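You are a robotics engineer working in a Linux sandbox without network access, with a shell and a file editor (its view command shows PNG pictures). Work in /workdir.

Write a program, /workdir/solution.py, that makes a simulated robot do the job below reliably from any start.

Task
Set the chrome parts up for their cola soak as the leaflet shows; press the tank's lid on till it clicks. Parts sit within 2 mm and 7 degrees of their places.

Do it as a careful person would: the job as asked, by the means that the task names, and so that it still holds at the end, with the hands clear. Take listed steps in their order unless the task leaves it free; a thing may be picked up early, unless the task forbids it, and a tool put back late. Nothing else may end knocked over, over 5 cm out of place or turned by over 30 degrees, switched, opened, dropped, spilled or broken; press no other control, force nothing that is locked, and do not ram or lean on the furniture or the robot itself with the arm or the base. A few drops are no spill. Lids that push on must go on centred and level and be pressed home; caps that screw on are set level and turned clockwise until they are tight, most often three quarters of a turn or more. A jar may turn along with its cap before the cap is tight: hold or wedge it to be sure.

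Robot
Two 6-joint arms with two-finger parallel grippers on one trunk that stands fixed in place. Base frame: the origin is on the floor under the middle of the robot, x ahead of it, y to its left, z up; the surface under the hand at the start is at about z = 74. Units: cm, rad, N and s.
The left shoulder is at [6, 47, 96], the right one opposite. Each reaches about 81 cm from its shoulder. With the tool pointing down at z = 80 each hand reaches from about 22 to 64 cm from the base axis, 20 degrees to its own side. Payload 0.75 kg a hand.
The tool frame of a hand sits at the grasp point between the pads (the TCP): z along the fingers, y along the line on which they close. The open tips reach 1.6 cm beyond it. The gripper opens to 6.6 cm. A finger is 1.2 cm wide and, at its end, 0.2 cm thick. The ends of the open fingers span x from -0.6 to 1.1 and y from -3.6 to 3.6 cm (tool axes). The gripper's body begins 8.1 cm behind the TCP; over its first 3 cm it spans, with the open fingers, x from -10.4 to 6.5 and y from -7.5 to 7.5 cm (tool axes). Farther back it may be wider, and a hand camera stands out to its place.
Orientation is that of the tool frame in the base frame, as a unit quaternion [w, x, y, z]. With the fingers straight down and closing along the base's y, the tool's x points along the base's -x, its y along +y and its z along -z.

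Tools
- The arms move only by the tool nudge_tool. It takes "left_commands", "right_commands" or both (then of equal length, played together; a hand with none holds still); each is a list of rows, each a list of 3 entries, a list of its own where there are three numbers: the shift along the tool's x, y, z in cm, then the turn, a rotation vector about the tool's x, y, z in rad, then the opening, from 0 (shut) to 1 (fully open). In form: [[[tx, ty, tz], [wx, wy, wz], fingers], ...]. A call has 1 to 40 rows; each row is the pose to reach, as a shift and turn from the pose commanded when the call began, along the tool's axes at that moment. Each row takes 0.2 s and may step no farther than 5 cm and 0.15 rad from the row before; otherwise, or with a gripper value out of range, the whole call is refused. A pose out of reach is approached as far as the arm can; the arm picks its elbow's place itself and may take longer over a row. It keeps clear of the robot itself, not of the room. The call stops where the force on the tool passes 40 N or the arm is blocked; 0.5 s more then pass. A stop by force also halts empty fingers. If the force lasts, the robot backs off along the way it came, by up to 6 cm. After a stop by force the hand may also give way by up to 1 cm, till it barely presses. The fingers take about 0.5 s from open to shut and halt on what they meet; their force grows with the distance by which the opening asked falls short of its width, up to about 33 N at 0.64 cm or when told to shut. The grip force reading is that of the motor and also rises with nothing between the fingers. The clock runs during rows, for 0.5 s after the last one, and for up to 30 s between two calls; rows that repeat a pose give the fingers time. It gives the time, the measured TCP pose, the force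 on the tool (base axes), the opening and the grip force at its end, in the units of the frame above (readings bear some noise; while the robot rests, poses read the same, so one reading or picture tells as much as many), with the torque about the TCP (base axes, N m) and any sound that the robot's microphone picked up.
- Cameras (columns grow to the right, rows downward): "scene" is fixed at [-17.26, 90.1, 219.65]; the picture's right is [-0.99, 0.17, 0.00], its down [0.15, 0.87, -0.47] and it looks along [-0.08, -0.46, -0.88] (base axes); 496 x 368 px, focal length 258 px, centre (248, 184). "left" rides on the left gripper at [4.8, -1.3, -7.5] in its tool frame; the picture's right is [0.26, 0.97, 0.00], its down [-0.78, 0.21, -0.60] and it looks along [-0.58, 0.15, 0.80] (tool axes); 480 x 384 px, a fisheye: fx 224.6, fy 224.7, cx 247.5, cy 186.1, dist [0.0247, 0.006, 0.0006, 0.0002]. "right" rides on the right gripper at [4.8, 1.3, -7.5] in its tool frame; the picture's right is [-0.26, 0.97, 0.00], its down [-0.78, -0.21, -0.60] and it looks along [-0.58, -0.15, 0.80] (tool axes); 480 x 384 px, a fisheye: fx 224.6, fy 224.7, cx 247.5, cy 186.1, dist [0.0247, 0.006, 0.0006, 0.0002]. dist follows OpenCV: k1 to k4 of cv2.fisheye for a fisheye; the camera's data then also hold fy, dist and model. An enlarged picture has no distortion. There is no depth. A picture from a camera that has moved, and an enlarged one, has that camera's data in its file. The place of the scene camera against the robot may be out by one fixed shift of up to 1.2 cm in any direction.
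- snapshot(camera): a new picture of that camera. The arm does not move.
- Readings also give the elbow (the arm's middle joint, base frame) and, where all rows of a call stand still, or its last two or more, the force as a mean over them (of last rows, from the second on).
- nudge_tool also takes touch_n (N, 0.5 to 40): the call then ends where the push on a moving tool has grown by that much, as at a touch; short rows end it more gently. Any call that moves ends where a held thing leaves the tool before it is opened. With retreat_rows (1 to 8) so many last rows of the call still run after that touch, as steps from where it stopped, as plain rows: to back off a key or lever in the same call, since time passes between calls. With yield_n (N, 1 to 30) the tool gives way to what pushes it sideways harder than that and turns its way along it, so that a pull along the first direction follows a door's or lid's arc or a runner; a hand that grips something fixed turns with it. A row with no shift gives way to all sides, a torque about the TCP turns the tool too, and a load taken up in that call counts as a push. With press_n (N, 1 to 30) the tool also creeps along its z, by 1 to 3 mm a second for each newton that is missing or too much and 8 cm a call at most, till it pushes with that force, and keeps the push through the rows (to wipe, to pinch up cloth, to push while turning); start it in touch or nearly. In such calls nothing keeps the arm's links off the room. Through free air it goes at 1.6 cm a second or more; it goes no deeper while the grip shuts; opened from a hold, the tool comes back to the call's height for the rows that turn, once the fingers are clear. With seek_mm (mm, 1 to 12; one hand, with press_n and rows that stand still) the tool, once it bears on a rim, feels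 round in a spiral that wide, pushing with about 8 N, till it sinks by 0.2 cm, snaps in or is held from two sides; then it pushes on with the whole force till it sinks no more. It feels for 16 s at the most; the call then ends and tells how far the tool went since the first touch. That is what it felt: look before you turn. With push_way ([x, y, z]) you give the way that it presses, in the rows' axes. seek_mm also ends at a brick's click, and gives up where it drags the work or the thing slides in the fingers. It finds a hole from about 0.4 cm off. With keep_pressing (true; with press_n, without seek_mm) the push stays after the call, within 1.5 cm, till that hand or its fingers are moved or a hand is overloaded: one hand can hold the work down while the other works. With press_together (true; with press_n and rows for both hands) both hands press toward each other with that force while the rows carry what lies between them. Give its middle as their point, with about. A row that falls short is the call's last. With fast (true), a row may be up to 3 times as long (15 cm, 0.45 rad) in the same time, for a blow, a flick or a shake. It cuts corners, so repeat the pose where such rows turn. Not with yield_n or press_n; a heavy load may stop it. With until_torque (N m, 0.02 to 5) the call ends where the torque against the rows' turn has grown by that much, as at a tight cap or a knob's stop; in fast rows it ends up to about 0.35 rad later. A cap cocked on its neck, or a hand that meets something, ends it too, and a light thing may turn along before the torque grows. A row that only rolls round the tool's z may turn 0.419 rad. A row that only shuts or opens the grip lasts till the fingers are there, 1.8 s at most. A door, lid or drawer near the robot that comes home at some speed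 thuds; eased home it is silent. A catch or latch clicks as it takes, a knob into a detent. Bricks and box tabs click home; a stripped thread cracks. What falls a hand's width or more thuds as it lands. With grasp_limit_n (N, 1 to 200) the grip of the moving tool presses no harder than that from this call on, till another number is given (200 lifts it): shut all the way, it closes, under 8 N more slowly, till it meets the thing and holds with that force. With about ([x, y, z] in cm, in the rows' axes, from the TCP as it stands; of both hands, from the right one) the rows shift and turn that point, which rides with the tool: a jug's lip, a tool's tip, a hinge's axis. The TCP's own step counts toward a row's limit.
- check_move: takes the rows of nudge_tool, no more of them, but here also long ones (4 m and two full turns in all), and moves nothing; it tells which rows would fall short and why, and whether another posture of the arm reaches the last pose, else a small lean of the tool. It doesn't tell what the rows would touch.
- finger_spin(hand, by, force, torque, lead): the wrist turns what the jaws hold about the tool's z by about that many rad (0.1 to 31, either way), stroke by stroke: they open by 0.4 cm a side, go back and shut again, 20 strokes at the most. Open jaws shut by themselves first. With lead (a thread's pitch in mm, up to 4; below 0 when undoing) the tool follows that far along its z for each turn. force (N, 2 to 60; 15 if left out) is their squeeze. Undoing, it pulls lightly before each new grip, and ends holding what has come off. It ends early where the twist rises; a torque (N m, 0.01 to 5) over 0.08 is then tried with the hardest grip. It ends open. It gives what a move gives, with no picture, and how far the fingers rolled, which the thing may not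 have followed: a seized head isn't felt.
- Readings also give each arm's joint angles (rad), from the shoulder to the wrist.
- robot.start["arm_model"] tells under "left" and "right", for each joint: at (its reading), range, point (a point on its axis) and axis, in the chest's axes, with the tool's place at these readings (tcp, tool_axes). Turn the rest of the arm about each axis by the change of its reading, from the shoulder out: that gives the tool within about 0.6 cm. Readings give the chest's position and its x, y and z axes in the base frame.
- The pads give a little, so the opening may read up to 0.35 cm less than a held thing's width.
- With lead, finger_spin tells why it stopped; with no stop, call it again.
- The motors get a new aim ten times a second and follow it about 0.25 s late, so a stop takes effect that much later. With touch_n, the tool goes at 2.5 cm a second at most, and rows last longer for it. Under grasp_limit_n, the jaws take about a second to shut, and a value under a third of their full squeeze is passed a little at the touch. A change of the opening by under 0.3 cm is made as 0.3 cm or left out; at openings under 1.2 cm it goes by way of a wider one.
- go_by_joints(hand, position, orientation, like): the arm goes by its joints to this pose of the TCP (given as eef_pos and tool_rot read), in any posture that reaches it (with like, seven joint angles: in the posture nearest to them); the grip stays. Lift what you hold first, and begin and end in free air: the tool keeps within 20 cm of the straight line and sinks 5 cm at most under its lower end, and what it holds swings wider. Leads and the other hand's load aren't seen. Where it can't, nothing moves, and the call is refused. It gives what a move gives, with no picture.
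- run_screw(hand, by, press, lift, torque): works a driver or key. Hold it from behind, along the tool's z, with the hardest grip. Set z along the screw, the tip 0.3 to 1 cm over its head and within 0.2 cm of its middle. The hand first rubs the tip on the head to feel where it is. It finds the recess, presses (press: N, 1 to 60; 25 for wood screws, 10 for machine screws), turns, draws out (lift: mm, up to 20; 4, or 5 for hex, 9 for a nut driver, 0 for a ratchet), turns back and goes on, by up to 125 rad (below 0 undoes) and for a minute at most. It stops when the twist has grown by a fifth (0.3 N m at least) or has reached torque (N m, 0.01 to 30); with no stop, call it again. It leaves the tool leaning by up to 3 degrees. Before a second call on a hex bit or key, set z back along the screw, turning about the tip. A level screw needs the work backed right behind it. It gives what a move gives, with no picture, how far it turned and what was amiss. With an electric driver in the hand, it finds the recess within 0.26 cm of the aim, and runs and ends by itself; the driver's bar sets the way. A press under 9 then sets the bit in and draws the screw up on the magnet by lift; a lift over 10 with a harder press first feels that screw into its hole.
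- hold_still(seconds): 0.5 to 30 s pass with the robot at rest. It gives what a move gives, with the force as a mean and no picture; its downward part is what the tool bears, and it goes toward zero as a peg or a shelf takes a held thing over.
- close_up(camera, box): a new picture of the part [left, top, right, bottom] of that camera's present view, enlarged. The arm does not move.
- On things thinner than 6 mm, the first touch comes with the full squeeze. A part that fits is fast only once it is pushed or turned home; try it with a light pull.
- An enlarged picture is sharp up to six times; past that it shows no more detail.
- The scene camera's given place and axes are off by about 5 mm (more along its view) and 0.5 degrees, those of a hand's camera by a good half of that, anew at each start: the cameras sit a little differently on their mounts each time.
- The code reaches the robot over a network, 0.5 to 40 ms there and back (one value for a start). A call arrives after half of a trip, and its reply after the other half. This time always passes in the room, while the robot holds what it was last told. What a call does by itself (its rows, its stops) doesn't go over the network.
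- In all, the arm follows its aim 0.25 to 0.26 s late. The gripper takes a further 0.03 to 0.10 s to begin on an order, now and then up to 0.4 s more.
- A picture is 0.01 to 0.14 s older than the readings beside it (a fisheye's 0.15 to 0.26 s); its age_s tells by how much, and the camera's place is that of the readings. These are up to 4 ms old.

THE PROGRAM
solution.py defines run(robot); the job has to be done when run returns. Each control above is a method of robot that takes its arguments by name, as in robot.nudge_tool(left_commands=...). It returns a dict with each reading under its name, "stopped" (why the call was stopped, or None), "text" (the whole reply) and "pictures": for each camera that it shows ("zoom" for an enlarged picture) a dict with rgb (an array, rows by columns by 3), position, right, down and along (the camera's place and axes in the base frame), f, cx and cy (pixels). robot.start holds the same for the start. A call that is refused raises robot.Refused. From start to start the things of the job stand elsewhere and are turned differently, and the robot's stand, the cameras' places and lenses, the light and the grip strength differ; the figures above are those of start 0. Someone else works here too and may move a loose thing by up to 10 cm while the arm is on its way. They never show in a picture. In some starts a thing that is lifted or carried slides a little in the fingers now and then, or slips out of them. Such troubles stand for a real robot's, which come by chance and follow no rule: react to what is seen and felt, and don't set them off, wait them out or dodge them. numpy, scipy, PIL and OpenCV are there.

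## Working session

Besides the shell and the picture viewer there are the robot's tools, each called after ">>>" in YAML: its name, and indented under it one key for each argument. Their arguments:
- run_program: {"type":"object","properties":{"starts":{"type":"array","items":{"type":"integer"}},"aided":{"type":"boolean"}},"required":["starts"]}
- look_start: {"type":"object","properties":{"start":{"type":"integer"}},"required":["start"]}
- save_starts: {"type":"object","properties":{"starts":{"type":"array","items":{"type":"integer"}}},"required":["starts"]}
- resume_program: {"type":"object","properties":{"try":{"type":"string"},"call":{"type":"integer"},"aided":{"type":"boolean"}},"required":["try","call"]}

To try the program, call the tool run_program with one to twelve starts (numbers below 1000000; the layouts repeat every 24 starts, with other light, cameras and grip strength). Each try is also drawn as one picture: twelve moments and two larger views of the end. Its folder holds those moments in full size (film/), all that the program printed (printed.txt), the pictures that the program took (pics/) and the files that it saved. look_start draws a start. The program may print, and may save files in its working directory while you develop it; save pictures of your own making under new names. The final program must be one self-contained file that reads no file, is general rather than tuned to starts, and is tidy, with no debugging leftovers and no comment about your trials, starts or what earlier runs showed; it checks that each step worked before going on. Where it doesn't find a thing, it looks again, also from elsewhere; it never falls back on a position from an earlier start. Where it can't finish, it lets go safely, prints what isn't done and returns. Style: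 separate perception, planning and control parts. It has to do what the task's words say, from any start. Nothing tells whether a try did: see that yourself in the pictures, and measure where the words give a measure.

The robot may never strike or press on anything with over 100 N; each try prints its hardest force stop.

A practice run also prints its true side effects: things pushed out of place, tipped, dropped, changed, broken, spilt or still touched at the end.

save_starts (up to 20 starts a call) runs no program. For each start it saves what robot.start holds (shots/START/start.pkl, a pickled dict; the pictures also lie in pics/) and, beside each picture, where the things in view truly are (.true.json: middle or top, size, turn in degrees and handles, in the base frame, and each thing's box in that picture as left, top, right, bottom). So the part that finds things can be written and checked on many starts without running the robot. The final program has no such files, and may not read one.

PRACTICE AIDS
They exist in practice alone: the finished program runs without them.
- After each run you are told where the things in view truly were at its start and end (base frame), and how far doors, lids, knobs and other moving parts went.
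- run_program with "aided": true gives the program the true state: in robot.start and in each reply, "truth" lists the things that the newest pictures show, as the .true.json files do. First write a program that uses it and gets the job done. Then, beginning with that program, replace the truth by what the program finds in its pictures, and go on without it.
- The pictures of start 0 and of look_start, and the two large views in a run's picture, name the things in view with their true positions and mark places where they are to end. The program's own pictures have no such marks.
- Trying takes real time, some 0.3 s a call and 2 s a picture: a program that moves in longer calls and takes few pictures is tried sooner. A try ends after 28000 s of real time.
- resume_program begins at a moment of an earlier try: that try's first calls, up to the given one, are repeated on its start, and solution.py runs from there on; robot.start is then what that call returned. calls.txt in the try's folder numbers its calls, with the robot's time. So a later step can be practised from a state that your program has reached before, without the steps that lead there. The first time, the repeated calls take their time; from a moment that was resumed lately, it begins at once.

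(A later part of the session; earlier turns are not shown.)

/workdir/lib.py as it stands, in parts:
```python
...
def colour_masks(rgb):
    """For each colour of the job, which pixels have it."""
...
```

>>> run_program:
  starts: [60,61,62,63,64,65,66,67,68,69,70,81]

```text
start 60: the program ran to its end; ended at 805 s after 667 calls; force stops 0; side effects: none; picture: runs/047_start60/film.png
truly, at the start (base frame, cm): yellow soak rack middle [59.3, 13.5, 76.9], turned -90.0 degrees; large chrome rim middle [46.2, 27.5, 75.4], turned 26.0 degrees; large chrome rim middle [30.7, 16.1, 74.9], turned -44.0 degrees; large chrome grille middle [45.4, 10.5, 76.1], turned -130.0 degrees; long chrome bumper middle [35.6, 4.0, 75.8], turned 179.0 degrees; small red funnel middle [35.4, -10.7, 75.6], turned 27.0 degrees; blue tank lid middle [59.8, -32.5, 76.0], turned -90.0 degrees; wooden funnel stand middle [45.3, -30.5, 75.6], turned -90.0 degrees; glass soak tank middle [57.8, -9.0, 77.7], turned -90.0 degrees; green project board middle [64.8, -9.0, 74.3], turned -90.0 degrees; shipping label middle [45.5, -53.0, 81.5], turned -90.0 degrees; label feeder middle [48.1, -53.0, 77.7], turned -90.0 degrees
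truly, at the end (base frame, cm): yellow soak rack middle [44.4, 0.0, 77.4], turned -79.0 degrees; large chrome rim middle [43.6, 4.6, 76.4], turned -140.0 degrees; large chrome rim middle [45.3, -4.6, 76.4], turned 132.0 degrees; large chrome grille middle [48.0, 0.8, 77.0], turned 101.0 degrees; long chrome bumper middle [40.9, -0.6, 76.8], turned -79.0 degrees; small red funnel middle [44.4, 0.0, 83.5], turned 174.0 degrees; blue tank lid middle [44.4, 0.0, 81.4], turned -79.0 degrees; shipping label middle [45.5, -53.0, 81.5], turned -90.0 degrees; wooden funnel stand middle [45.3, -30.5, 75.6], turned -90.0 degrees; teal club t-shirt middle [50.5, 44.1, 78.1], its own corners (two of the hem, then the upper outer ends) [[36.9, 48.5, 74.2], [50.5, 45.9, 74.1], [41.9, 36.4, 74.3], [43.5, 52.0, 74.1]], the middle of its top edge [64.4, 43.2, 74.9], 13% lying open; label feeder middle [48.1, -53.0, 77.7], turned -90.0 degrees; brown carton left wall middle [28.0, -69.0, 74.8], turned to 2.0 degrees (shut 90.0, open 0.0); brown carton left bottom flap middle [19.5, -69.0, 74.8], turned to 0.0 degrees (shut 90.0, open 0.0); brown carton left top flap middle [36.5, -69.0, 74.8], turned to 0.0 degrees (shut 90.0, open 0.0)
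truly, parts that move: brown carton left wall turns from 90 (shut) to 0 (open) degrees: 2 at the start, 2 to 2 on the way, 2 at the end; brown carton left bottom flap turns from 90 (shut) to 0 (open) degrees: 0 at the start, 0 to 0 on the way, 0 at the end; brown carton left top flap turns from 90 (shut) to 0 (open) degrees: 0 at the start, 0 to 0 on the way, 0 at the end; brown carton front top flap turns from 90 (shut) to 0 (open) degrees: 0 at the start, 0 to 0 on the way, 0 at the end
Trouble: the rack is not quite where it was

start 61: the program ran to its end; ended at 1005 s after 802 calls; force stops 0; side effects: none; picture: runs/047_start61/film.png
truly, at the start (base frame, cm): yellow soak rack middle [34.8, 12.8, 76.7], turned -104.0 degrees; large chrome rim middle [46.2, 28.8, 75.5], turned -111.0 degrees; large chrome rim middle [41.2, -1.0, 75.5], turned 101.0 degrees; large chrome grille middle [38.2, -10.7, 76.1], turned 46.0 degrees; long chrome bumper middle [57.6, 19.5, 75.9], turned 79.0 degrees; small red funnel middle [37.0, -29.3, 76.5], turned 76.0 degrees; blue tank lid middle [59.8, -27.5, 76.0], turned -90.0 degrees; wooden funnel stand middle [45.3, -25.5, 75.6], turned -90.0 degrees; glass soak tank middle [57.8, -4.0, 77.7], turned -90.0 degrees
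truly, at the end (base frame, cm): yellow soak rack middle [44.6, -7.4, 77.4], turned -79.0 degrees; large chrome rim middle [45.4, -12.0, 76.4], turned 32.0 degrees; large chrome rim middle [43.7, -2.7, 76.4], turned 171.0 degrees; large chrome grille middle [48.1, -6.7, 77.0], turned -79.0 degrees; long chrome bumper middle [41.0, -8.0, 76.8], turned -79.0 degrees; small red funnel middle [44.7, -7.4, 83.5], turned -143.0 degrees; blue tank lid middle [44.6, -7.4, 81.4], turned -80.0 degrees; shipping label middle [45.5, -48.0, 81.5], turned -90.0 degrees; wooden funnel stand middle [45.3, -25.5, 75.6], turned -90.0 degrees; label feeder middle [48.1, -48.0, 77.7], turned -90.0 degrees; teal club t-shirt middle [50.5, 49.1, 78.1], its own corners (two of the hem, then the upper outer ends) [[36.9, 53.5, 74.2], [50.5, 50.9, 74.1], [41.9, 41.4, 74.3], [43.5, 57.0, 74.1]], the middle of its top edge [64.4, 48.2, 74.9], 13% lying open; brown carton left wall middle [28.0, -64.0, 74.8], turned to 2.0 degrees (shut 90.0, open 0.0); brown carton left bottom flap middle [19.5, -64.0, 74.8], turned to 0.0 degrees (shut 90.0, open 0.0); brown carton left top flap middle [36.5, -64.0, 74.8], turned to 0.0 degrees (shut 90.0, open 0.0); brown carton middle [28.0, -67.5, 74.2], turned -90.0 degrees; glass soak tank middle [44.6, -7.4, 77.7], turned -79.0 degrees
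truly, parts that move: brown carton left wall turns from 90 (shut) to 0 (open) degrees: 2 at the start, 2 to 2 on the way, 2 at the end; brown carton left bottom flap turns from 90 (shut) to 0 (open) degrees: 0 at the start, 0 to 0 on the way, 0 at the end; brown carton left top flap turns from 90 (shut) to 0 (open) degrees: 0 at the start, 0 to 0 on the way, 0 at the end; brown carton front bottom flap turns from 90 (shut) to 0 (open) degrees: 0 at the start, 0 to 0 on the way, 0 at the end; brown carton front top flap turns from 90 (shut) to 0 (open) degrees: 0 at the start, 0 to 0 on the way, 0 at the end
Trouble: the lid does not show where it should be

start 62: the program ran to its end; ended at 759 s after 625 calls; force stops 0; side effects: none; picture: runs/047_start62/film.png
truly, at the start (base frame, cm): yellow soak rack middle [59.3, 18.5, 76.9], turned -90.0 degrees; large chrome rim middle [60.6, 29.3, 75.5], turned 13.0 degrees; large chrome rim middle [36.7, 10.8, 75.3], turned -145.0 degrees; large chrome grille middle [40.1, 0.2, 76.1], turned -126.0 degrees; long chrome bumper middle [41.3, -7.1, 75.9], turned -172.0 degrees; small red funnel middle [37.0, -19.2, 76.5], turned -46.0 degrees; blue tank lid middle [58.6, -29.1, 76.0], turned 87.0 degrees; wooden funnel stand middle [45.3, -25.5, 75.6], turned -90.0 degrees; teal club t-shirt middle [50.4, 49.1, 78.1], its own corners (two of the hem, then the upper outer ends) [[36.9, 53.5, 74.2], [50.5, 50.9, 74.1], [41.9, 41.5, 74.3], [43.5, 57.0, 74.1]], the middle of its top edge [64.4, 48.2, 74.9], 13% lying open; glass soak tank middle [57.8, -4.0, 77.7], turned -90.0 degrees; shipping label middle [45.5, -48.0, 81.5], turned -90.0 degrees; label feeder middle [48.1, -48.0, 77.7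], turned -90.0 degrees; green project board middle [64.8, -4.0, 74.3], turned -90.0 degrees
truly, at the end (base frame, cm): yellow soak rack middle [43.7, -7.6, 77.4], turned -77.0 degrees; large chrome rim middle [44.8, -12.1, 76.4], turned -4.0 degrees; large chrome rim middle [42.7, -3.0, 76.4], turned -90.0 degrees; large chrome grille middle [47.2, -6.8, 77.0], turned -77.0 degrees; long chrome bumper middle [40.3, -8.3, 76.8], turned 103.0 degrees; small red funnel middle [43.6, -7.6, 83.5], turned -164.0 degrees; blue tank lid middle [43.7, -7.6, 81.4], turned 103.0 degrees; shipping label middle [45.5, -48.0, 81.5], turned -90.0 degrees; wooden funnel stand middle [45.3, -25.5, 75.6], turned -90.0 degrees; label feeder middle [48.1, -48.0, 77.7], turned -90.0 degrees; teal club t-shirt middle [50.4, 49.1, 78.1], its own corners (two of the hem, then the upper outer ends) [[36.9, 53.5, 74.2], [50.5, 50.9, 74.1], [41.9, 41.5, 74.3], [43.5, 57.0, 74.1]], the middle of its top edge [64.4, 48.2, 74.9], 13% lying open; brown carton left wall middle [28.0, -64.0, 74.8], turned to 2.0 degrees (shut 90.0, open 0.0); brown carton left bottom flap middle [19.5, -64.0, 74.8], turned to 0.0 degrees (shut 90.0, open 0.0); brown carton left top flap middle [36.5, -64.0, 74.8], turned to 0.0 degrees (shut 90.0, open 0.0); glass soak tank middle [43.7, -7.6, 77.7], turned -77.0 degrees; brown carton middle [28.0, -67.5, 74.2], turned -90.0 degrees
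truly, parts that move: brown carton left wall turns from 90 (shut) to 0 (open) degrees: 2 at the start, 2 to 2 on the way, 2 at the end; brown carton left bottom flap turns from 90 (shut) to 0 (open) degrees: 0 at the start, 0 to 0 on the way, 0 at the end; brown carton left top flap turns from 90 (shut) to 0 (open) degrees: 0 at the start, 0 to 0 on the way, 0 at the end; brown carton front bottom flap turns from 90 (shut) to 0 (open) degrees: 0 at the start, 0 to 0 on the way, 0 at the end; brown carton front top flap turns from 90 (shut) to 0 (open) degrees: 0 at the start, 0 to 0 on the way, 0 at the end

start 63: the program ran to its end; ended at 896 s after 703 calls; force stops 0; side effects: none; picture: runs/047_start63/film.png
truly, at the start (base frame, cm): yellow soak rack middle [55.1, 30.1, 76.9], turned -80.0 degrees; large chrome rim middle [36.4, 37.0, 75.2], turned 156.0 degrees; large chrome rim middle [40.4, 29.0, 75.5], turned 50.0 degrees; large chrome grille middle [39.7, 8.3, 76.1], turned -108.0 degrees; long chrome bumper middle [36.3, -13.7, 75.8], turned 127.0 degrees; small red funnel middle [38.8, -2.9, 77.1], turned -115.0 degrees; blue tank lid middle [59.8, -17.5, 76.0], turned -90.0 degrees; teal club t-shirt middle [50.5, 59.1, 78.1], its own corners (two of the hem, then the upper outer ends) [[36.9, 63.5, 74.2], [50.5, 60.9, 74.1], [41.9, 51.4, 74.3], [43.5, 67.0, 74.1]], the middle of its top edge [64.4, 58.2, 74.9], 13% lying open; wooden funnel stand middle [45.3, -15.5, 75.6], turned -90.0 degrees; glass soak tank middle [57.8, 6.0, 77.7], turned -90.0 degrees; green project board middle [64.8, 6.0, 74.3], turned -90.0 degrees; shipping label middle [45.5, -38.0, 81.5], turned -90.0 degrees
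truly, at the end (base frame, cm): yellow soak rack middle [44.0, 9.7, 77.4], turned -90.0 degrees; large chrome rim middle [44.1, 5.0, 76.4], turned -109.0 degrees; large chrome rim middle [44.0, 14.4, 76.4], turned 4.0 degrees; large chrome grille middle [47.6, 9.7, 77.0], turned 90.0 degrees; long chrome bumper middle [40.4, 9.6, 76.8], turned 91.0 degrees; small red funnel middle [44.0, 9.7, 83.5], turned -39.0 degrees; blue tank lid middle [44.0, 9.8, 81.4], turned -90.0 degrees; shipping label middle [45.5, -38.0, 81.5], turned -90.0 degrees; brown carton left wall middle [28.0, -54.0, 74.8], turned to 2.0 degrees (shut 90.0, open 0.0); label feeder middle [48.1, -38.0, 77.7], turned -90.0 degrees; brown carton left bottom flap middle [19.5, -54.0, 74.8], turned to 0.0 degrees (shut 90.0, open 0.0); brown carton left top flap middle [36.5, -54.0, 74.8], turned to 0.0 degrees (shut 90.0, open 0.0); brown carton middle [28.0, -57.5, 74.2], turned -90.0 degrees; brown carton front bottom flap middle [19.1, -57.5, 74.2], turned to 0.0 degrees (shut 90.0, open 0.0); brown carton front top flap middle [36.9, -57.5, 74.2], turned to 0.0 degrees (shut 90.0, open 0.0); blue rim set box middle [48.0, -52.5, 75.5], turned -90.0 degrees
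truly, parts that move: brown carton left wall turns from 90 (shut) to 0 (open) degrees: 2 at the start, 2 to 2 on the way, 2 at the end; brown carton left bottom flap turns from 90 (shut) to 0 (open) degrees: 0 at the start, 0 to 0 on the way, 0 at the end; brown carton left top flap turns from 90 (shut) to 0 (open) degrees: 0 at the start, 0 to 0 on the way, 0 at the end; brown carton front bottom flap turns from 90 (shut) to 0 (open) degrees: 0 at the start, 0 to 0 on the way, 0 at the end; brown carton front top flap turns from 90 (shut) to 0 (open) degrees: 0 at the start, 0 to 0 on the way, 0 at the end
Trouble: the lid does not show where it should be

start 64: the program ran to its end; ended at 835 s after 647 calls; force stops 0; side effects: none; picture: runs/047_start64/film.png
truly, at the start (base frame, cm): yellow soak rack middle [58.3, 10.7, 76.9], turned 94.0 degrees; large chrome rim middle [37.3, 22.8, 75.4], turned -10.0 degrees; large chrome rim middle [44.3, -3.9, 75.5], turned -93.0 degrees; large chrome grille middle [38.3, 11.4, 76.1], turned -51.0 degrees; long chrome bumper middle [35.8, -23.0, 75.8], turned 177.0 degrees; small red funnel middle [33.9, -11.8, 76.5], turned -63.0 degrees; blue tank lid middle [60.6, -27.1, 76.0], turned 177.0 degrees; wooden funnel stand middle [45.3, -30.5, 75.6], turned -90.0 degrees; shipping label middle [45.5, -53.0, 81.5], turned -90.0 degrees; glass soak tank middle [57.8, -9.0, 77.7], turned -90.0 degrees; label feeder middle [48.1, -53.0, 77.7], turned -90.0 degrees
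truly, at the end (base frame, cm): yellow soak rack middle [43.4, -11.6, 77.4], turned -90.0 degrees; large chrome rim middle [43.4, -16.3, 76.4], turned -23.0 degrees; large chrome rim middle [43.4, -6.9, 76.4], turned 63.0 degrees; large chrome grille middle [47.0, -11.6, 77.0], turned -90.0 degrees; long chrome bumper middle [39.8, -11.6, 76.8], turned 90.0 degrees; small red funnel middle [43.3, -11.6, 83.5], turned 0.0 degrees; blue tank lid middle [43.4, -11.6, 81.4], turned -90.0 degrees; shipping label middle [45.5, -53.0, 81.5], turned -90.0 degrees; wooden funnel stand middle [45.3, -30.5, 75.6], turned -90.0 degrees; teal club t-shirt middle [50.4, 44.1, 78.1], its own corners (two of the hem, then the upper outer ends) [[36.9, 48.5, 74.2], [50.5, 45.9, 74.1], [41.9, 36.5, 74.3], [43.5, 52.0, 74.1]], the middle of its top edge [64.4, 43.2, 74.9], 13% lying open; label feeder middle [48.1, -53.0, 77.7], turned -90.0 degrees; glass soak tank middle [43.4, -11.6, 77.7], turned -90.0 degrees; brown carton left wall middle [28.0, -69.0, 74.8], turned to 2.0 degrees (shut 90.0, open 0.0); brown carton left bottom flap middle [19.5, -69.0, 74.8], turned to 0.0 degrees (shut 90.0, open 0.0); brown carton left top flap middle [36.5, -69.0, 74.8], turned to 0.0 degrees (shut 90.0, open 0.0)
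truly, parts that move: brown carton left wall turns from 90 (shut) to 0 (open) degrees: 2 at the start, 2 to 2 on the way, 2 at the end; brown carton left bottom flap turns from 90 (shut) to 0 (open) degrees: 0 at the start, 0 to 0 on the way, 0 at the end; brown carton left top flap turns from 90 (shut) to 0 (open) degrees: 0 at the start, 0 to 0 on the way, 0 at the end; brown carton front top flap turns from 90 (shut) to 0 (open) degrees: 0 at the start, 0 to 0 on the way, 0 at the end

start 65: the program ran to its end; ended at 839 s after 640 calls; force stops 0; side effects: none; picture: runs/047_start65/film.png
truly, at the start (base frame, cm): yellow soak rack middle [35.8, 18.5, 76.8], turned -96.0 degrees; large chrome rim middle [53.2, 31.3, 75.5], turned 106.0 degrees; large chrome rim middle [49.5, 19.6, 75.5], turned -27.0 degrees; large chrome grille middle [61.6, 17.9, 76.1], turned -80.0 degrees; long chrome bumper middle [38.3, 3.0, 75.9], turned 81.0 degrees; small red funnel middle [28.5, -5.9, 76.5], turned 61.0 degrees; blue tank lid middle [59.8, -27.5, 76.0], turned -90.0 degrees; wooden funnel stand middle [45.3, -25.5, 75.6], turned -90.0 degrees; teal club t-shirt middle [50.5, 49.1, 78.1], its own corners (two of the hem, then the upper outer ends) [[36.9, 53.5, 74.2], [50.5, 50.9, 74.1], [41.9, 41.4, 74.3], [43.5, 57.0, 74.1]], the middle of its top edge [64.4, 48.2, 74.9], 13% lying open; glass soak tank middle [57.8, -4.0, 77.7], turned -90.0 degrees; shipping label middle [45.5, -48.0, 81.5], turned -90.0 degrees; green project board middle [64.8, -4.0, 74.3], turned -90.0 degrees
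truly, at the end (base frame, cm): yellow soak rack middle [50.6, 5.9, 77.4], turned -96.0 degrees; large chrome rim middle [51.1, 10.6, 76.4], turned 53.0 degrees; large chrome rim middle [50.1, 1.3, 76.4], turned 28.0 degrees; large chrome grille middle [54.2, 5.6, 77.0], turned -96.0 degrees; long chrome bumper middle [47.1, 6.3, 76.8], turned 84.0 degrees; small red funnel middle [50.5, 5.9, 83.5], turned 83.0 degrees; blue tank lid middle [50.5, 5.9, 81.4], turned -96.0 degrees; shipping label middle [45.5, -48.0, 81.5], turned -90.0 degrees; wooden funnel stand middle [45.3, -25.5, 75.6], turned -90.0 degrees; label feeder middle [48.1, -48.0, 77.7], turned -90.0 degrees; teal club t-shirt middle [50.5, 49.1, 78.1], its own corners (two of the hem, then the upper outer ends) [[36.9, 53.5, 74.2], [50.5, 50.9, 74.1], [41.9, 41.4, 74.3], [43.5, 57.0, 74.1]], the middle of its top edge [64.4, 48.2, 74.9], 13% lying open; brown carton left wall middle [28.0, -64.0, 74.8], turned to 2.0 degrees (shut 90.0, open 0.0); brown carton left bottom flap middle [19.5, -64.0, 74.8], turned to 0.0 degrees (shut 90.0, open 0.0); brown carton left top flap middle [36.5, -64.0, 74.8], turned to 0.0 degrees (shut 90.0, open 0.0); brown carton middle [28.0, -67.5, 74.2], turned -90.0 degrees; brown carton front bottom flap middle [19.1, -67.5, 74.2], turned to 0.0 degrees (shut 90.0, open 0.0)
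truly, parts that move: brown carton left wall turns from 90 (shut) to 0 (open) degrees: 2 at the start, 2 to 2 on the way, 2 at the end; brown carton left bottom flap turns from 90 (shut) to 0 (open) degrees: 0 at the start, 0 to 0 on the way, 0 at the end; brown carton left top flap turns from 90 (shut) to 0 (open) degrees: 0 at the start, 0 to 0 on the way, 0 at the end; brown carton front bottom flap turns from 90 (shut) to 0 (open) degrees: 0 at the start, 0 to 0 on the way, 0 at the end; brown carton front top flap turns from 90 (shut) to 0 (open) degrees: 0 at the start, 0 to 0 on the way, 0 at the end
Trouble: the rack does not show where it should be

start 66: the program ran to its end; ended at 1173 s after 863 calls; force stops 0; side effects: none; picture: runs/047_start66/film.png
truly, at the start (base frame, cm): yellow soak rack middle [60.4, 25.3, 76.9], turned -155.0 degrees; large chrome rim middle [38.3, 34.3, 75.5], turned -29.0 degrees; large chrome rim middle [45.9, -3.4, 75.5], turned -12.0 degrees; large chrome grille middle [31.9, -8.2, 75.5], turned -130.0 degrees; long chrome bumper middle [37.9, 20.8, 75.9], turned 108.0 degrees; small red funnel middle [30.2, 6.9, 76.5], turned -150.0 degrees; blue tank lid middle [59.9, -16.2, 76.0], turned -93.0 degrees; wooden funnel stand middle [45.3, -15.5, 75.6], turned -90.0 degrees; shipping label middle [45.5, -38.0, 81.5], turned -90.0 degrees; label feeder middle [48.1, -38.0, 77.7], turned -90.0 degrees; glass soak tank middle [57.8, 6.0, 77.7], turned -90.0 degrees; green project board middle [64.8, 6.0, 74.3], turned -90.0 degrees; teal club t-shirt middle [50.4, 59.1, 78.1], its own corners (two of the hem, then the upper outer ends) [[36.9, 63.5, 74.2], [50.5, 60.9, 74.1], [41.9, 51.5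, 74.3], [43.5, 67.0, 74.1]], the middle of its top edge [64.4, 58.2, 74.9], 13% lying open; blue rim set box middle [48.0, -52.5, 75.5], turned -90.0 degrees; brown carton left top flap middle [36.5, -54.0, 74.8], turned to 0.0 degrees (shut 90.0, open 0.0)
truly, at the end (base frame, cm): yellow soak rack middle [44.8, 0.6, 77.4], turned -100.0 degrees; large chrome rim middle [45.6, 5.3, 76.4], turned 113.0 degrees; large chrome rim middle [44.0, -4.0, 76.4], turned 47.0 degrees; large chrome grille middle [48.4, 0.1, 77.0], turned -99.0 degrees; long chrome bumper middle [41.3, 1.3, 76.8], turned -99.0 degrees; small red funnel middle [44.7, 0.5, 83.5], turned 6.0 degrees; blue tank lid middle [44.7, 0.6, 81.4], turned -100.0 degrees; shipping label middle [45.5, -38.0, 81.5], turned -90.0 degrees; brown carton left wall middle [28.0, -54.0, 74.8], turned to 2.0 degrees (shut 90.0, open 0.0); label feeder middle [48.1, -38.0, 77.7], turned -90.0 degrees; brown carton left bottom flap middle [19.5, -54.0, 74.8], turned to 0.0 degrees (shut 90.0, open 0.0); brown carton left top flap middle [36.5, -54.0, 74.8], turned to 0.0 degrees (shut 90.0, open 0.0); brown carton middle [28.0, -57.5, 74.2], turned -90.0 degrees; brown carton front bottom flap middle [19.1, -57.5, 74.2], turned to 0.0 degrees (shut 90.0, open 0.0); brown carton front top flap middle [36.9, -57.5, 74.2], turned to 0.0 degrees (shut 90.0, open 0.0); blue rim set box middle [48.0, -52.5, 75.5], turned -90.0 degrees
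truly, parts that move: brown carton left top flap turns from 90 (shut) to 0 (open) degrees: 0 at the start, 0 to 0 on the way, 0 at the end; brown carton left wall turns from 90 (shut) to 0 (open) degrees: 2 at the start, 2 to 2 on the way, 2 at the end; brown carton left bottom flap turns from 90 (shut) to 0 (open) degrees: 0 at the start, 0 to 0 on the way, 0 at the end; brown carton front bottom flap turns from 90 (shut) to 0 (open) degrees: 0 at the start, 0 to 0 on the way, 0 at the end; brown carton front top flap turns from 90 (shut) to 0 (open) degrees: 0 at the start, 0 to 0 on the way, 0 at the end
Trouble: the left arm was stopped on its way: stopped in row 18 (left hand): the held thing left the tool; the commanded pose is now the measured one
Trouble: the left arm was stopped on its way: stopped in row 33 (left hand): the held thing left the tool; the commanded pose is now the measured one

start 67: the program ran to its end; ended at 756 s after 589 calls; force stops 0; side effects: none; picture: runs/047_start67/film.png
truly, at the start (base frame, cm): yellow soak rack middle [62.9, 30.2, 76.9], turned -90.0 degrees; large chrome rim middle [48.4, 41.7, 75.5], turned -161.0 degrees; large chrome rim middle [45.9, 12.0, 75.5], turned 113.0 degrees; large chrome grille middle [34.0, -0.7, 75.5], turned 84.0 degrees; long chrome bumper middle [36.9, 29.3, 75.9], turned -9.0 degrees; small red funnel middle [33.0, 16.3, 76.5], turned -131.0 degrees; blue tank lid middle [59.7, -15.9, 76.0], turned 105.0 degrees; wooden funnel stand middle [45.3, -15.5, 75.6], turned -90.0 degrees; glass soak tank middle [57.8, 6.0, 77.7], turned -90.0 degrees; shipping label middle [45.5, -38.0, 81.5], turned -90.0 degrees; label feeder middle [48.1, -38.0, 77.7],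 turned -90.0 degrees; green project board middle [64.8, 6.0, 74.3], turned -90.0 degrees; teal club t-shirt middle [50.5, 59.1, 78.1], its own corners (two of the hem, then the upper outer ends) [[36.9, 63.5, 74.2], [50.5, 60.9, 74.1], [41.9, 51.4, 74.3], [43.5, 67.0, 74.1]], the middle of its top edge [64.4, 58.2, 74.9], 13% lying open
truly, at the end (base frame, cm): yellow soak rack middle [44.4, 8.2, 77.4], turned -88.0 degrees; large chrome rim middle [44.3, 12.9, 76.4], turned 146.0 degrees; large chrome rim middle [44.5, 3.5, 76.4], turned 116.0 degrees; large chrome grille middle [48.0, 8.3, 77.0], turned 92.0 degrees; long chrome bumper middle [40.8, 8.1, 76.8], turned -88.0 degrees; small red funnel middle [44.3, 8.3, 83.5], turned 124.0 degrees; blue tank lid middle [44.4, 8.3, 81.4], turned 92.0 degrees; shipping label middle [45.5, -38.0, 81.5], turned -90.0 degrees; label feeder middle [48.1, -38.0, 77.7], turned -90.0 degrees; brown carton left wall middle [28.0, -54.0, 74.8], turned to 2.0 degrees (shut 90.0, open 0.0); brown carton left bottom flap middle [19.5, -54.0, 74.8], turned to 0.0 degrees (shut 90.0, open 0.0); brown carton left top flap middle [36.5, -54.0, 74.8], turned to 0.0 degrees (shut 90.0, open 0.0); brown carton middle [28.0, -57.5, 74.2], turned -90.0 degrees; brown carton front bottom flap middle [19.1, -57.5, 74.2], turned to 0.0 degrees (shut 90.0, open 0.0); brown carton front top flap middle [36.9, -57.5, 74.2], turned to 0.0 degrees (shut 90.0, open 0.0); blue rim set box middle [48.0, -52.5, 75.5], turned -90.0 degrees
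truly, parts that move: brown carton left wall turns from 90 (shut) to 0 (open) degrees: 2 at the start, 2 to 2 on the way, 2 at the end; brown carton left bottom flap turns from 90 (shut) to 0 (open) degrees: 0 at the start, 0 to 0 on the way, 0 at the end; brown carton left top flap turns from 90 (shut) to 0 (open) degrees: 0 at the start, 0 to 0 on the way, 0 at the end; brown carton front bottom flap turns from 90 (shut) to 0 (open) degrees: 0 at the start, 0 to 0 on the way, 0 at the end; brown carton front top flap turns from 90 (shut) to 0 (open) degrees: 0 at the start, 0 to 0 on the way, 0 at the end; brown carton back top flap turns from 90 (shut) to 0 (open) degrees: 0 at the start, 0 to 0 on the way, 0 at the end; brown carton back wall turns from 90 (shut) to 0 (open) degrees: 178 at the start, 178 to 178 on the way, 178 at the end
Trouble: the funnel does not show where it should be

start 68: the program ran to its end; ended at 775 s after 649 calls; force stops 0; side effects: none; picture: runs/047_start68/film.png
truly, at the start (base frame, cm): yellow soak rack middle [58.5, 19.8, 76.9], turned 3.0 degrees; large chrome rim middle [53.5, 31.7, 75.5], turned 112.0 degrees; large chrome rim middle [44.1, -1.7, 75.5], turned 173.0 degrees; large chrome grille middle [44.9, 10.4, 76.1], turned 151.0 degrees; long chrome bumper middle [36.9, 18.3, 75.3], turned 88.0 degrees; small red funnel middle [32.2, -12.2, 76.5], turned 163.0 degrees; blue tank lid middle [59.8, -27.5, 76.0], turned -90.0 degrees; wooden funnel stand middle [45.3, -25.5, 75.6], turned -90.0 degrees; glass soak tank middle [57.8, -4.0, 77.7], turned -90.0 degrees; shipping label middle [45.5, -48.0, 81.5], turned -90.0 degrees
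truly, at the end (base frame, cm): yellow soak rack middle [44.6, 2.9, 77.4], turned -90.0 degrees; large chrome rim middle [44.6, 7.6, 76.4], turned 81.0 degrees; large chrome rim middle [44.5, -1.8, 76.4], turned -12.0 degrees; large chrome grille middle [48.2, 2.9, 77.0], turned 89.0 degrees; long chrome bumper middle [41.0, 3.0, 76.8], turned -90.0 degrees; small red funnel middle [44.6, 3.0, 83.5], turned -32.0 degrees; blue tank lid middle [44.6, 3.0, 81.4], turned -90.0 degrees; shipping label middle [45.5, -48.0, 81.5], turned -90.0 degrees; wooden funnel stand middle [45.3, -25.5, 75.6], turned -90.0 degrees; label feeder middle [48.1, -48.0, 77.7], turned -90.0 degrees; teal club t-shirt middle [50.5, 49.1, 78.1], its own corners (two of the hem, then the upper outer ends) [[36.9, 53.5, 74.2], [50.5, 50.9, 74.1], [41.9, 41.4, 74.3], [43.5, 57.0, 74.1]], the middle of its top edge [64.4, 48.2, 74.9], 13% lying open; brown carton left wall middle [28.0, -64.0, 74.8], turned to 2.0 degrees (shut 90.0, open 0.0); brown carton left bottom flap middle [19.5, -64.0, 74.8], turned to 0.0 degrees (shut 90.0, open 0.0); brown carton left top flap middle [36.5, -64.0, 74.8], turned to 0.0 degrees (shut 90.0, open 0.0); brown carton middle [28.0, -67.5, 74.2], turned -90.0 degrees; brown carton front bottom flap middle [19.1, -67.5, 74.2], turned to 0.0 degrees (shut 90.0, open 0.0)
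truly, parts that move: brown carton left wall turns from 90 (shut) to 0 (open) degrees: 2 at the start, 2 to 2 on the way, 2 at the end; brown carton left bottom flap turns from 90 (shut) to 0 (open) degrees: 0 at the start, 0 to 0 on the way, 0 at the end; brown carton left top flap turns from 90 (shut) to 0 (open) degrees: 0 at the start, 0 to 0 on the way, 0 at the end; brown carton front bottom flap turns from 90 (shut) to 0 (open) degrees: 0 at the start, 0 to 0 on the way, 0 at the end; brown carton front top flap turns from 90 (shut) to 0 (open) degrees: 0 at the start, 0 to 0 on the way, 0 at the end

start 69: the program ran to its end; ended at 823 s after 684 calls; force stops 0; side effects: none; picture: runs/047_start69/film.png
truly, at the start (base frame, cm): yellow soak rack middle [38.0, -0.6, 76.9], turned 110.0 degrees; large chrome rim middle [49.2, 29.1, 75.5], turned 100.0 degrees; large chrome rim middle [46.6, 20.0, 75.5], turned -130.0 degrees; large chrome grille middle [38.4, 14.1, 76.1], turned 145.0 degrees; long chrome bumper middle [40.9, -20.4, 75.9], turned 177.0 degrees; small red funnel middle [34.8, -13.8, 76.5], turned 89.0 degrees; blue tank lid middle [59.8, -27.5, 76.0], turned -90.0 degrees; glass soak tank middle [57.8, -4.0, 77.7], turned -90.0 degrees; wooden funnel stand middle [45.3, -25.5, 75.6], turned -90.0 degrees; green project board middle [64.8, -4.0, 74.3], turned -90.0 degrees; teal club t-shirt middle [50.4, 49.1, 78.1], its own corners (two of the hem, then the upper outer ends) [[36.9, 53.5, 74.2], [50.5, 50.9, 74.1], [41.9, 41.5, 74.3], [43.5, 57.0, 74.1]], the middle of its top edge [64.4, 48.2, 74.9], 13% lying open; shipping label middle [45.5, -48.0, 81.5], turned -90.0 degrees
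truly, at the end (base frame, cm): yellow soak rack middle [44.9, 6.6, 77.4], turned -92.0 degrees; large chrome rim middle [45.1, 11.3, 76.4], turned 4.0 degrees; large chrome rim middle [44.7, 1.9, 76.4], turned -72.0 degrees; large chrome grille middle [48.5, 6.4, 77.0], turned -92.0 degrees; long chrome bumper middle [41.3, 6.7, 76.8], turned 88.0 degrees; small red funnel middle [45.0, 6.6, 83.5], turned -33.0 degrees; blue tank lid middle [45.0, 6.6, 81.4], turned -93.0 degrees; shipping label middle [45.5, -48.0, 81.5], turned -90.0 degrees; wooden funnel stand middle [45.3, -25.5, 75.6], turned -90.0 degrees; label feeder middle [48.1, -48.0, 77.7], turned -90.0 degrees; teal club t-shirt middle [50.4, 49.1, 78.1], its own corners (two of the hem, then the upper outer ends) [[36.9, 53.5, 74.2], [50.5, 50.9, 74.1], [41.9, 41.5, 74.3], [43.5, 57.0, 74.1]], the middle of its top edge [64.4, 48.2, 74.9], 13% lying open; brown carton left wall middle [28.0, -64.0, 74.8], turned to 2.0 degrees (shut 90.0, open 0.0); brown carton left bottom flap middle [19.5, -64.0, 74.8], turned to 0.0 degrees (shut 90.0, open 0.0); brown carton left top flap middle [36.5, -64.0, 74.8], turned to 0.0 degrees (shut 90.0, open 0.0); brown carton middle [28.0, -67.5, 74.2], turned -90.0 degrees; brown carton front bottom flap middle [19.1, -67.5, 74.2], turned to 0.0 degrees (shut 90.0, open 0.0)
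truly, parts that move: brown carton left wall turns from 90 (shut) to 0 (open) degrees: 2 at the start, 2 to 2 on the way, 2 at the end; brown carton left bottom flap turns from 90 (shut) to 0 (open) degrees: 0 at the start, 0 to 0 on the way, 0 at the end; brown carton left top flap turns from 90 (shut) to 0 (open) degrees: 0 at the start, 0 to 0 on the way, 0 at the end; brown carton front bottom flap turns from 90 (shut) to 0 (open) degrees: 0 at the start, 0 to 0 on the way, 0 at the end; brown carton front top flap turns from 90 (shut) to 0 (open) degrees: 0 at the start, 0 to 0 on the way, 0 at the end

start 70: the program ran to its end; ended at 654 s after 578 calls; force stops 0; side effects: none; picture: runs/047_start70/film.png
truly, at the start (base frame, cm): yellow soak rack middle [60.0, 25.0, 76.9], turned -78.0 degrees; large chrome rim middle [48.5, 37.5, 75.5], turned 163.0 degrees; large chrome rim middle [46.3, 21.4, 75.5], turned 22.0 degrees; large chrome grille middle [33.3, 19.3, 75.5], turned 137.0 degrees; long chrome bumper middle [42.5, 3.9, 75.9], turned 58.0 degrees; small red funnel middle [35.4, -11.0, 75.6], turned -76.0 degrees; blue tank lid middle [59.8, -17.5, 76.0], turned -90.0 degrees; teal club t-shirt middle [50.5, 59.1, 78.1], its own corners (two of the hem, then the upper outer ends) [[36.9, 63.5, 74.2], [50.5, 60.9, 74.1], [41.9, 51.4, 74.3], [43.5, 67.0, 74.1]], the middle of its top edge [64.4, 58.2, 74.9], 13% lying open; wooden funnel stand middle [45.3, -15.5, 75.6], turned -90.0 degrees; glass soak tank middle [57.8, 6.0, 77.7], turned -90.0 degrees; shipping label middle [45.5, -38.0, 81.5], turned -90.0 degrees; green project board middle [64.8, 6.0, 74.3], turned -90.0 degrees
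truly, at the end (base frame, cm): yellow soak rack middle [43.6, 5.5, 77.4], turned -89.0 degrees; large chrome rim middle [43.5, 10.2, 76.4], turned 91.0 degrees; large chrome rim middle [43.7, 0.8, 76.4], turned -158.0 degrees; large chrome grille middle [47.3, 5.6, 77.0], turned -89.0 degrees; long chrome bumper middle [40.0, 5.4, 76.8], turned 91.0 degrees; small red funnel middle [43.6, 5.6, 83.5], turned 96.0 degrees; blue tank lid middle [43.6, 5.5, 81.4], turned -88.0 degrees; shipping label middle [45.5, -38.0, 81.5], turned -90.0 degrees; brown carton left wall middle [28.0, -54.0, 74.8], turned to 2.0 degrees (shut 90.0, open 0.0); label feeder middle [48.1, -38.0, 77.7], turned -90.0 degrees; brown carton left bottom flap middle [19.5, -54.0, 74.8], turned to 0.0 degrees (shut 90.0, open 0.0); brown carton left top flap middle [36.5, -54.0, 74.8], turned to 0.0 degrees (shut 90.0, open 0.0); brown carton middle [28.0, -57.5, 74.2], turned -90.0 degrees; brown carton front bottom flap middle [19.1, -57.5, 74.2], turned to 0.0 degrees (shut 90.0, open 0.0); brown carton front top flap middle [36.9, -57.5, 74.2], turned to 0.0 degrees (shut 90.0, open 0.0); blue rim set box middle [48.0, -52.5, 75.5], turned -90.0 degrees
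truly, parts that move: brown carton left wall turns from 90 (shut) to 0 (open) degrees: 2 at the start, 2 to 2 on the way, 2 at the end; brown carton left bottom flap turns from 90 (shut) to 0 (open) degrees: 0 at the start, 0 to 0 on the way, 0 at the end; brown carton left top flap turns from 90 (shut) to 0 (open) degrees: 0 at the start, 0 to 0 on the way, 0 at the end; brown carton front bottom flap turns from 90 (shut) to 0 (open) degrees: 0 at the start, 0 to 0 on the way, 0 at the end; brown carton front top flap turns from 90 (shut) to 0 (open) degrees: 0 at the start, 0 to 0 on the way, 0 at the end

start 81: the program ran to its end; ended at 721 s after 616 calls; force stops 0; side effects: none; picture: runs/047_start81/film.png
truly, at the start (base frame, cm): yellow soak rack middle [60.8, 25.1, 76.9], turned -115.0 degrees; large chrome rim middle [52.4, 41.7, 75.5], turned -89.0 degrees; large chrome rim middle [29.5, 13.4, 74.9], turned 142.0 degrees; large chrome grille middle [42.1, -2.9, 76.1], turned 172.0 degrees; long chrome bumper middle [34.7, -15.2, 74.7], turned -107.0 degrees; small red funnel middle [38.6, 6.9, 77.1], turned 81.0 degrees; blue tank lid middle [59.0, -15.4, 76.0], turned -108.0 degrees; wooden funnel stand middle [45.3, -15.5, 75.6], turned -90.0 degrees; shipping label middle [45.5, -38.0, 81.5], turned -90.0 degrees; glass soak tank middle [57.8, 6.0, 77.7], turned -90.0 degrees; label feeder middle [48.1, -38.0, 77.7], turned -90.0 degrees; green project board middle [64.8, 6.0, 74.3], turned -90.0 degrees
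truly, at the end (base frame, cm): yellow soak rack middle [44.4, 4.1, 77.4], turned -100.0 degrees; large chrome rim middle [43.6, -0.5, 76.4], turned 17.0 degrees; large chrome rim middle [45.2, 8.7, 76.4], turned 87.0 degrees; large chrome grille middle [48.0, 3.5, 77.0], turned -100.0 degrees; long chrome bumper middle [40.9, 4.7, 76.8], turned 80.0 degrees; small red funnel middle [44.3, 4.0, 83.5], turned -159.0 degrees; blue tank lid middle [44.3, 4.0, 81.4], turned -99.0 degrees; shipping label middle [45.5, -38.0, 81.5], turned -90.0 degrees; brown carton left wall middle [28.0, -54.0, 74.8], turned to 2.0 degrees (shut 90.0, open 0.0); label feeder middle [48.1, -38.0, 77.7], turned -90.0 degrees; brown carton left bottom flap middle [19.5, -54.0, 74.8], turned to 0.0 degrees (shut 90.0, open 0.0); brown carton left top flap middle [36.5, -54.0, 74.8], turned to 0.0 degrees (shut 90.0, open 0.0); brown carton middle [28.0, -57.5, 74.2], turned -90.0 degrees; brown carton front bottom flap middle [19.1, -57.5, 74.2], turned to 0.0 degrees (shut 90.0, open 0.0); brown carton front top flap middle [36.9, -57.5, 74.2], turned to 0.0 degrees (shut 90.0, open 0.0); blue rim set box middle [48.0, -52.5, 75.5], turned -90.0 degrees
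truly, parts that move: brown carton left wall turns from 90 (shut) to 0 (open) degrees: 2 at the start, 2 to 2 on the way, 2 at the end; brown carton left bottom flap turns from 90 (shut) to 0 (open) degrees: 0 at the start, 0 to 0 on the way, 0 at the end; brown carton left top flap turns from 90 (shut) to 0 (open) degrees: 0 at the start, 0 to 0 on the way, 0 at the end; brown carton front bottom flap turns from 90 (shut) to 0 (open) degrees: 0 at the start, 0 to 0 on the way, 0 at the end; brown carton front top flap turns from 90 (shut) to 0 (open) degrees: 0 at the start, 0 to 0 on the way, 0 at the end
```

View /workdir/runs/047_start66/film.png

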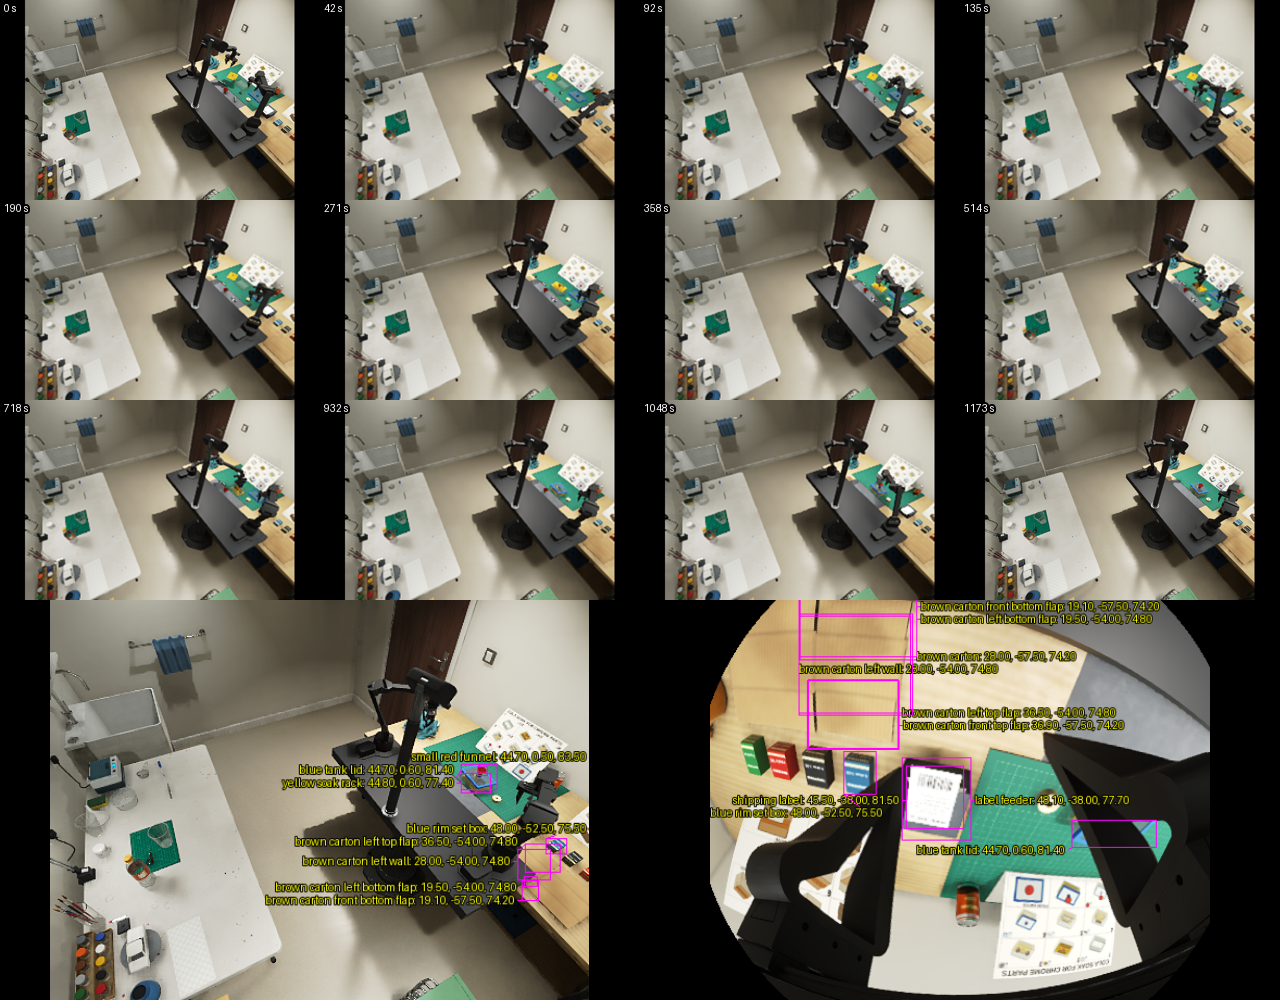

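```bash
cd /workdir && python3 - <<'E'
import cv2,glob,numpy as np
from lib import colour_masks
ims=[]
for s in [60,61,62,63,64,65,66,67,68,69,70,81]:
    fs=sorted(glob.glob(f'runs/047_start{s}/pics/*_zoom.png'),key=lambda f:int(f.split('/')[-1].split('_')[0]))
    for f in fs[::-1]:
        im=cv2.imread(f); h,w=im.shape[:2]; m=colour_masks(im[h//4:3*h//4,w//4:3*w//4,::-1])
        if m['yellow'].mean()>.25 and m['blue'].mean()<.03 and m['red'].mean()<.02: break
    im=cv2.resize(im,(390,390),interpolation=cv2.INTER_AREA); im=(255*(im/255.)**.8).astype(np.uint8); cv2.putText(im,str(s),(4,22),0,.7,(255,0,255),2); ims.append(im)
cv2.imwrite('v/b.jpg',np.vstack([np.hstack(ims[i:i+4]) for i in (0,4,8)]))
E
```

```text
(no output)
```

View /workdir/v/b.jpg

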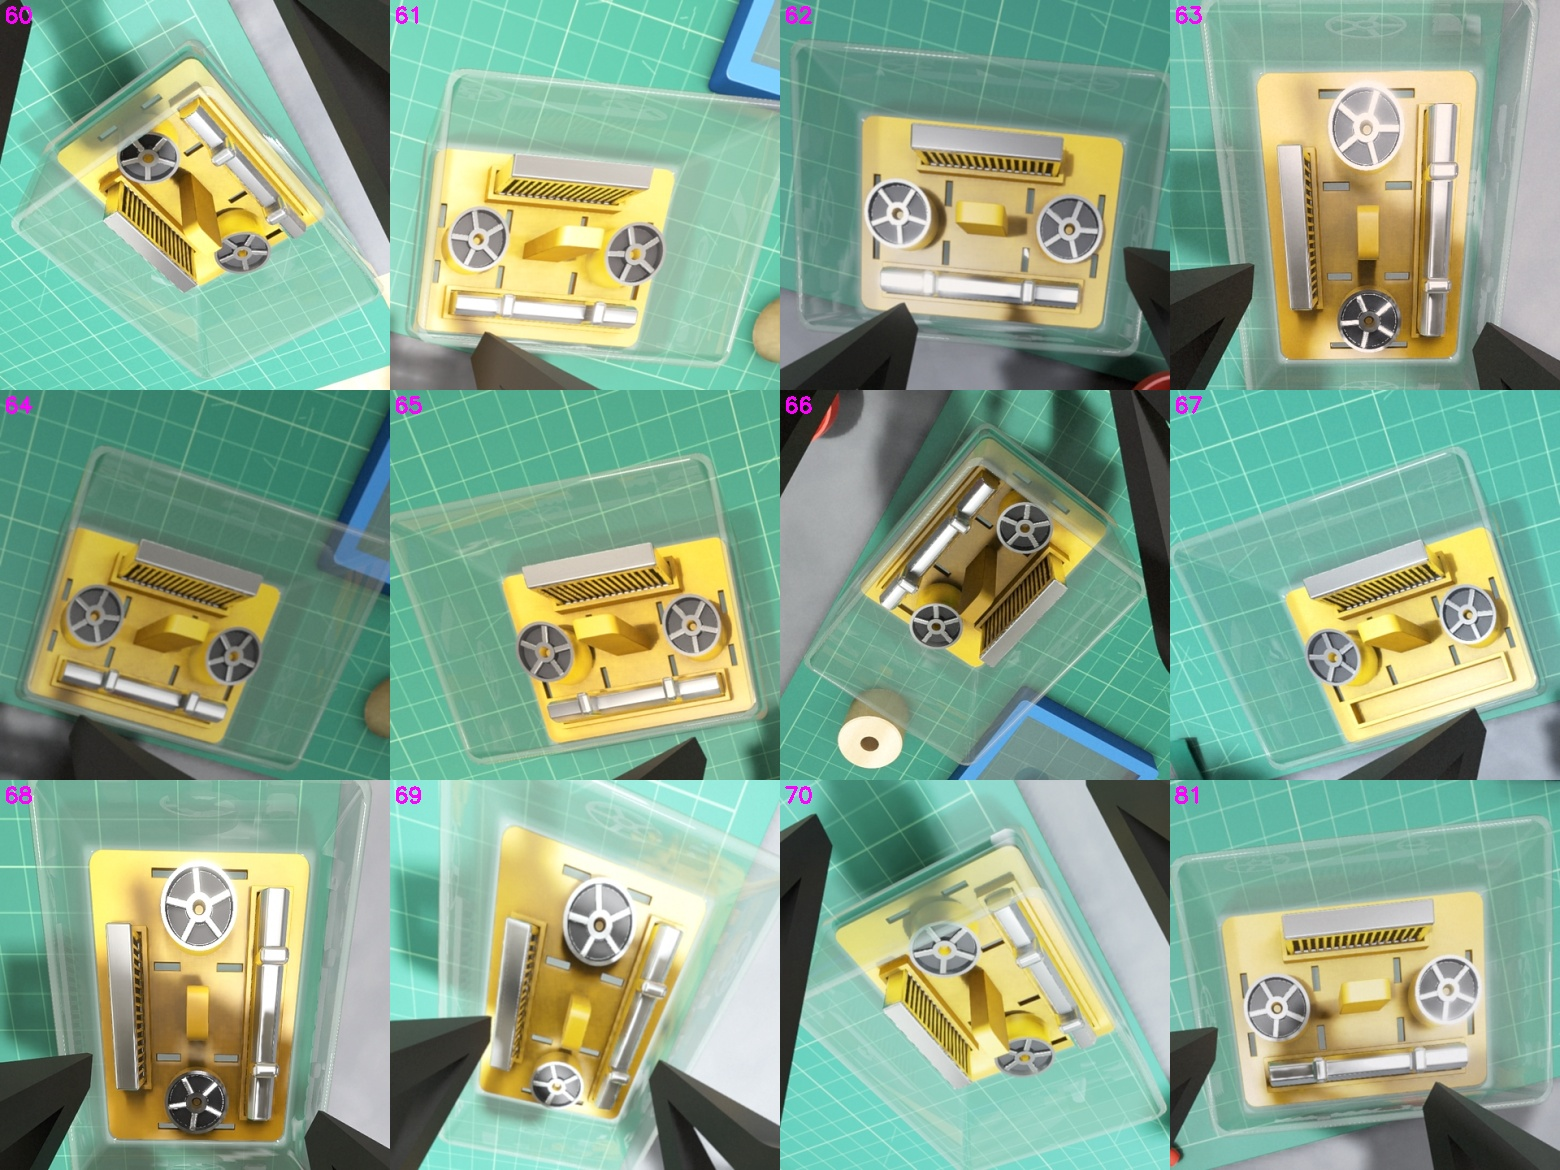

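```bash
cd /workdir && python3 - <<'E'
import cv2,glob,numpy as np
fs=sorted(glob.glob('runs/047_start67/pics/*_zoom.png'),key=lambda f:int(f.split('/')[-1].split('_')[0]))[-18:]
ims=[]
for f in fs:
    im=cv2.resize(cv2.imread(f),(220,220),interpolation=cv2.INTER_AREA); cv2.putText(im,f.split('/')[-1][:3],(4,18),0,.6,(255,0,255),2); ims.append(im)
cv2.imwrite('v/b.jpg',np.vstack([np.hstack(ims[i:i+6]) for i in (0,6,12)]))
E
md5sum solution.py runs/047_start60/solution.py; grep -c -E "open\(|pickle|truth" solution.py
```

```text
db2472a8bc4321faeb97c9c203d041de  solution.py
db2472a8bc4321faeb97c9c203d041de  runs/047_start60/solution.py
0
```

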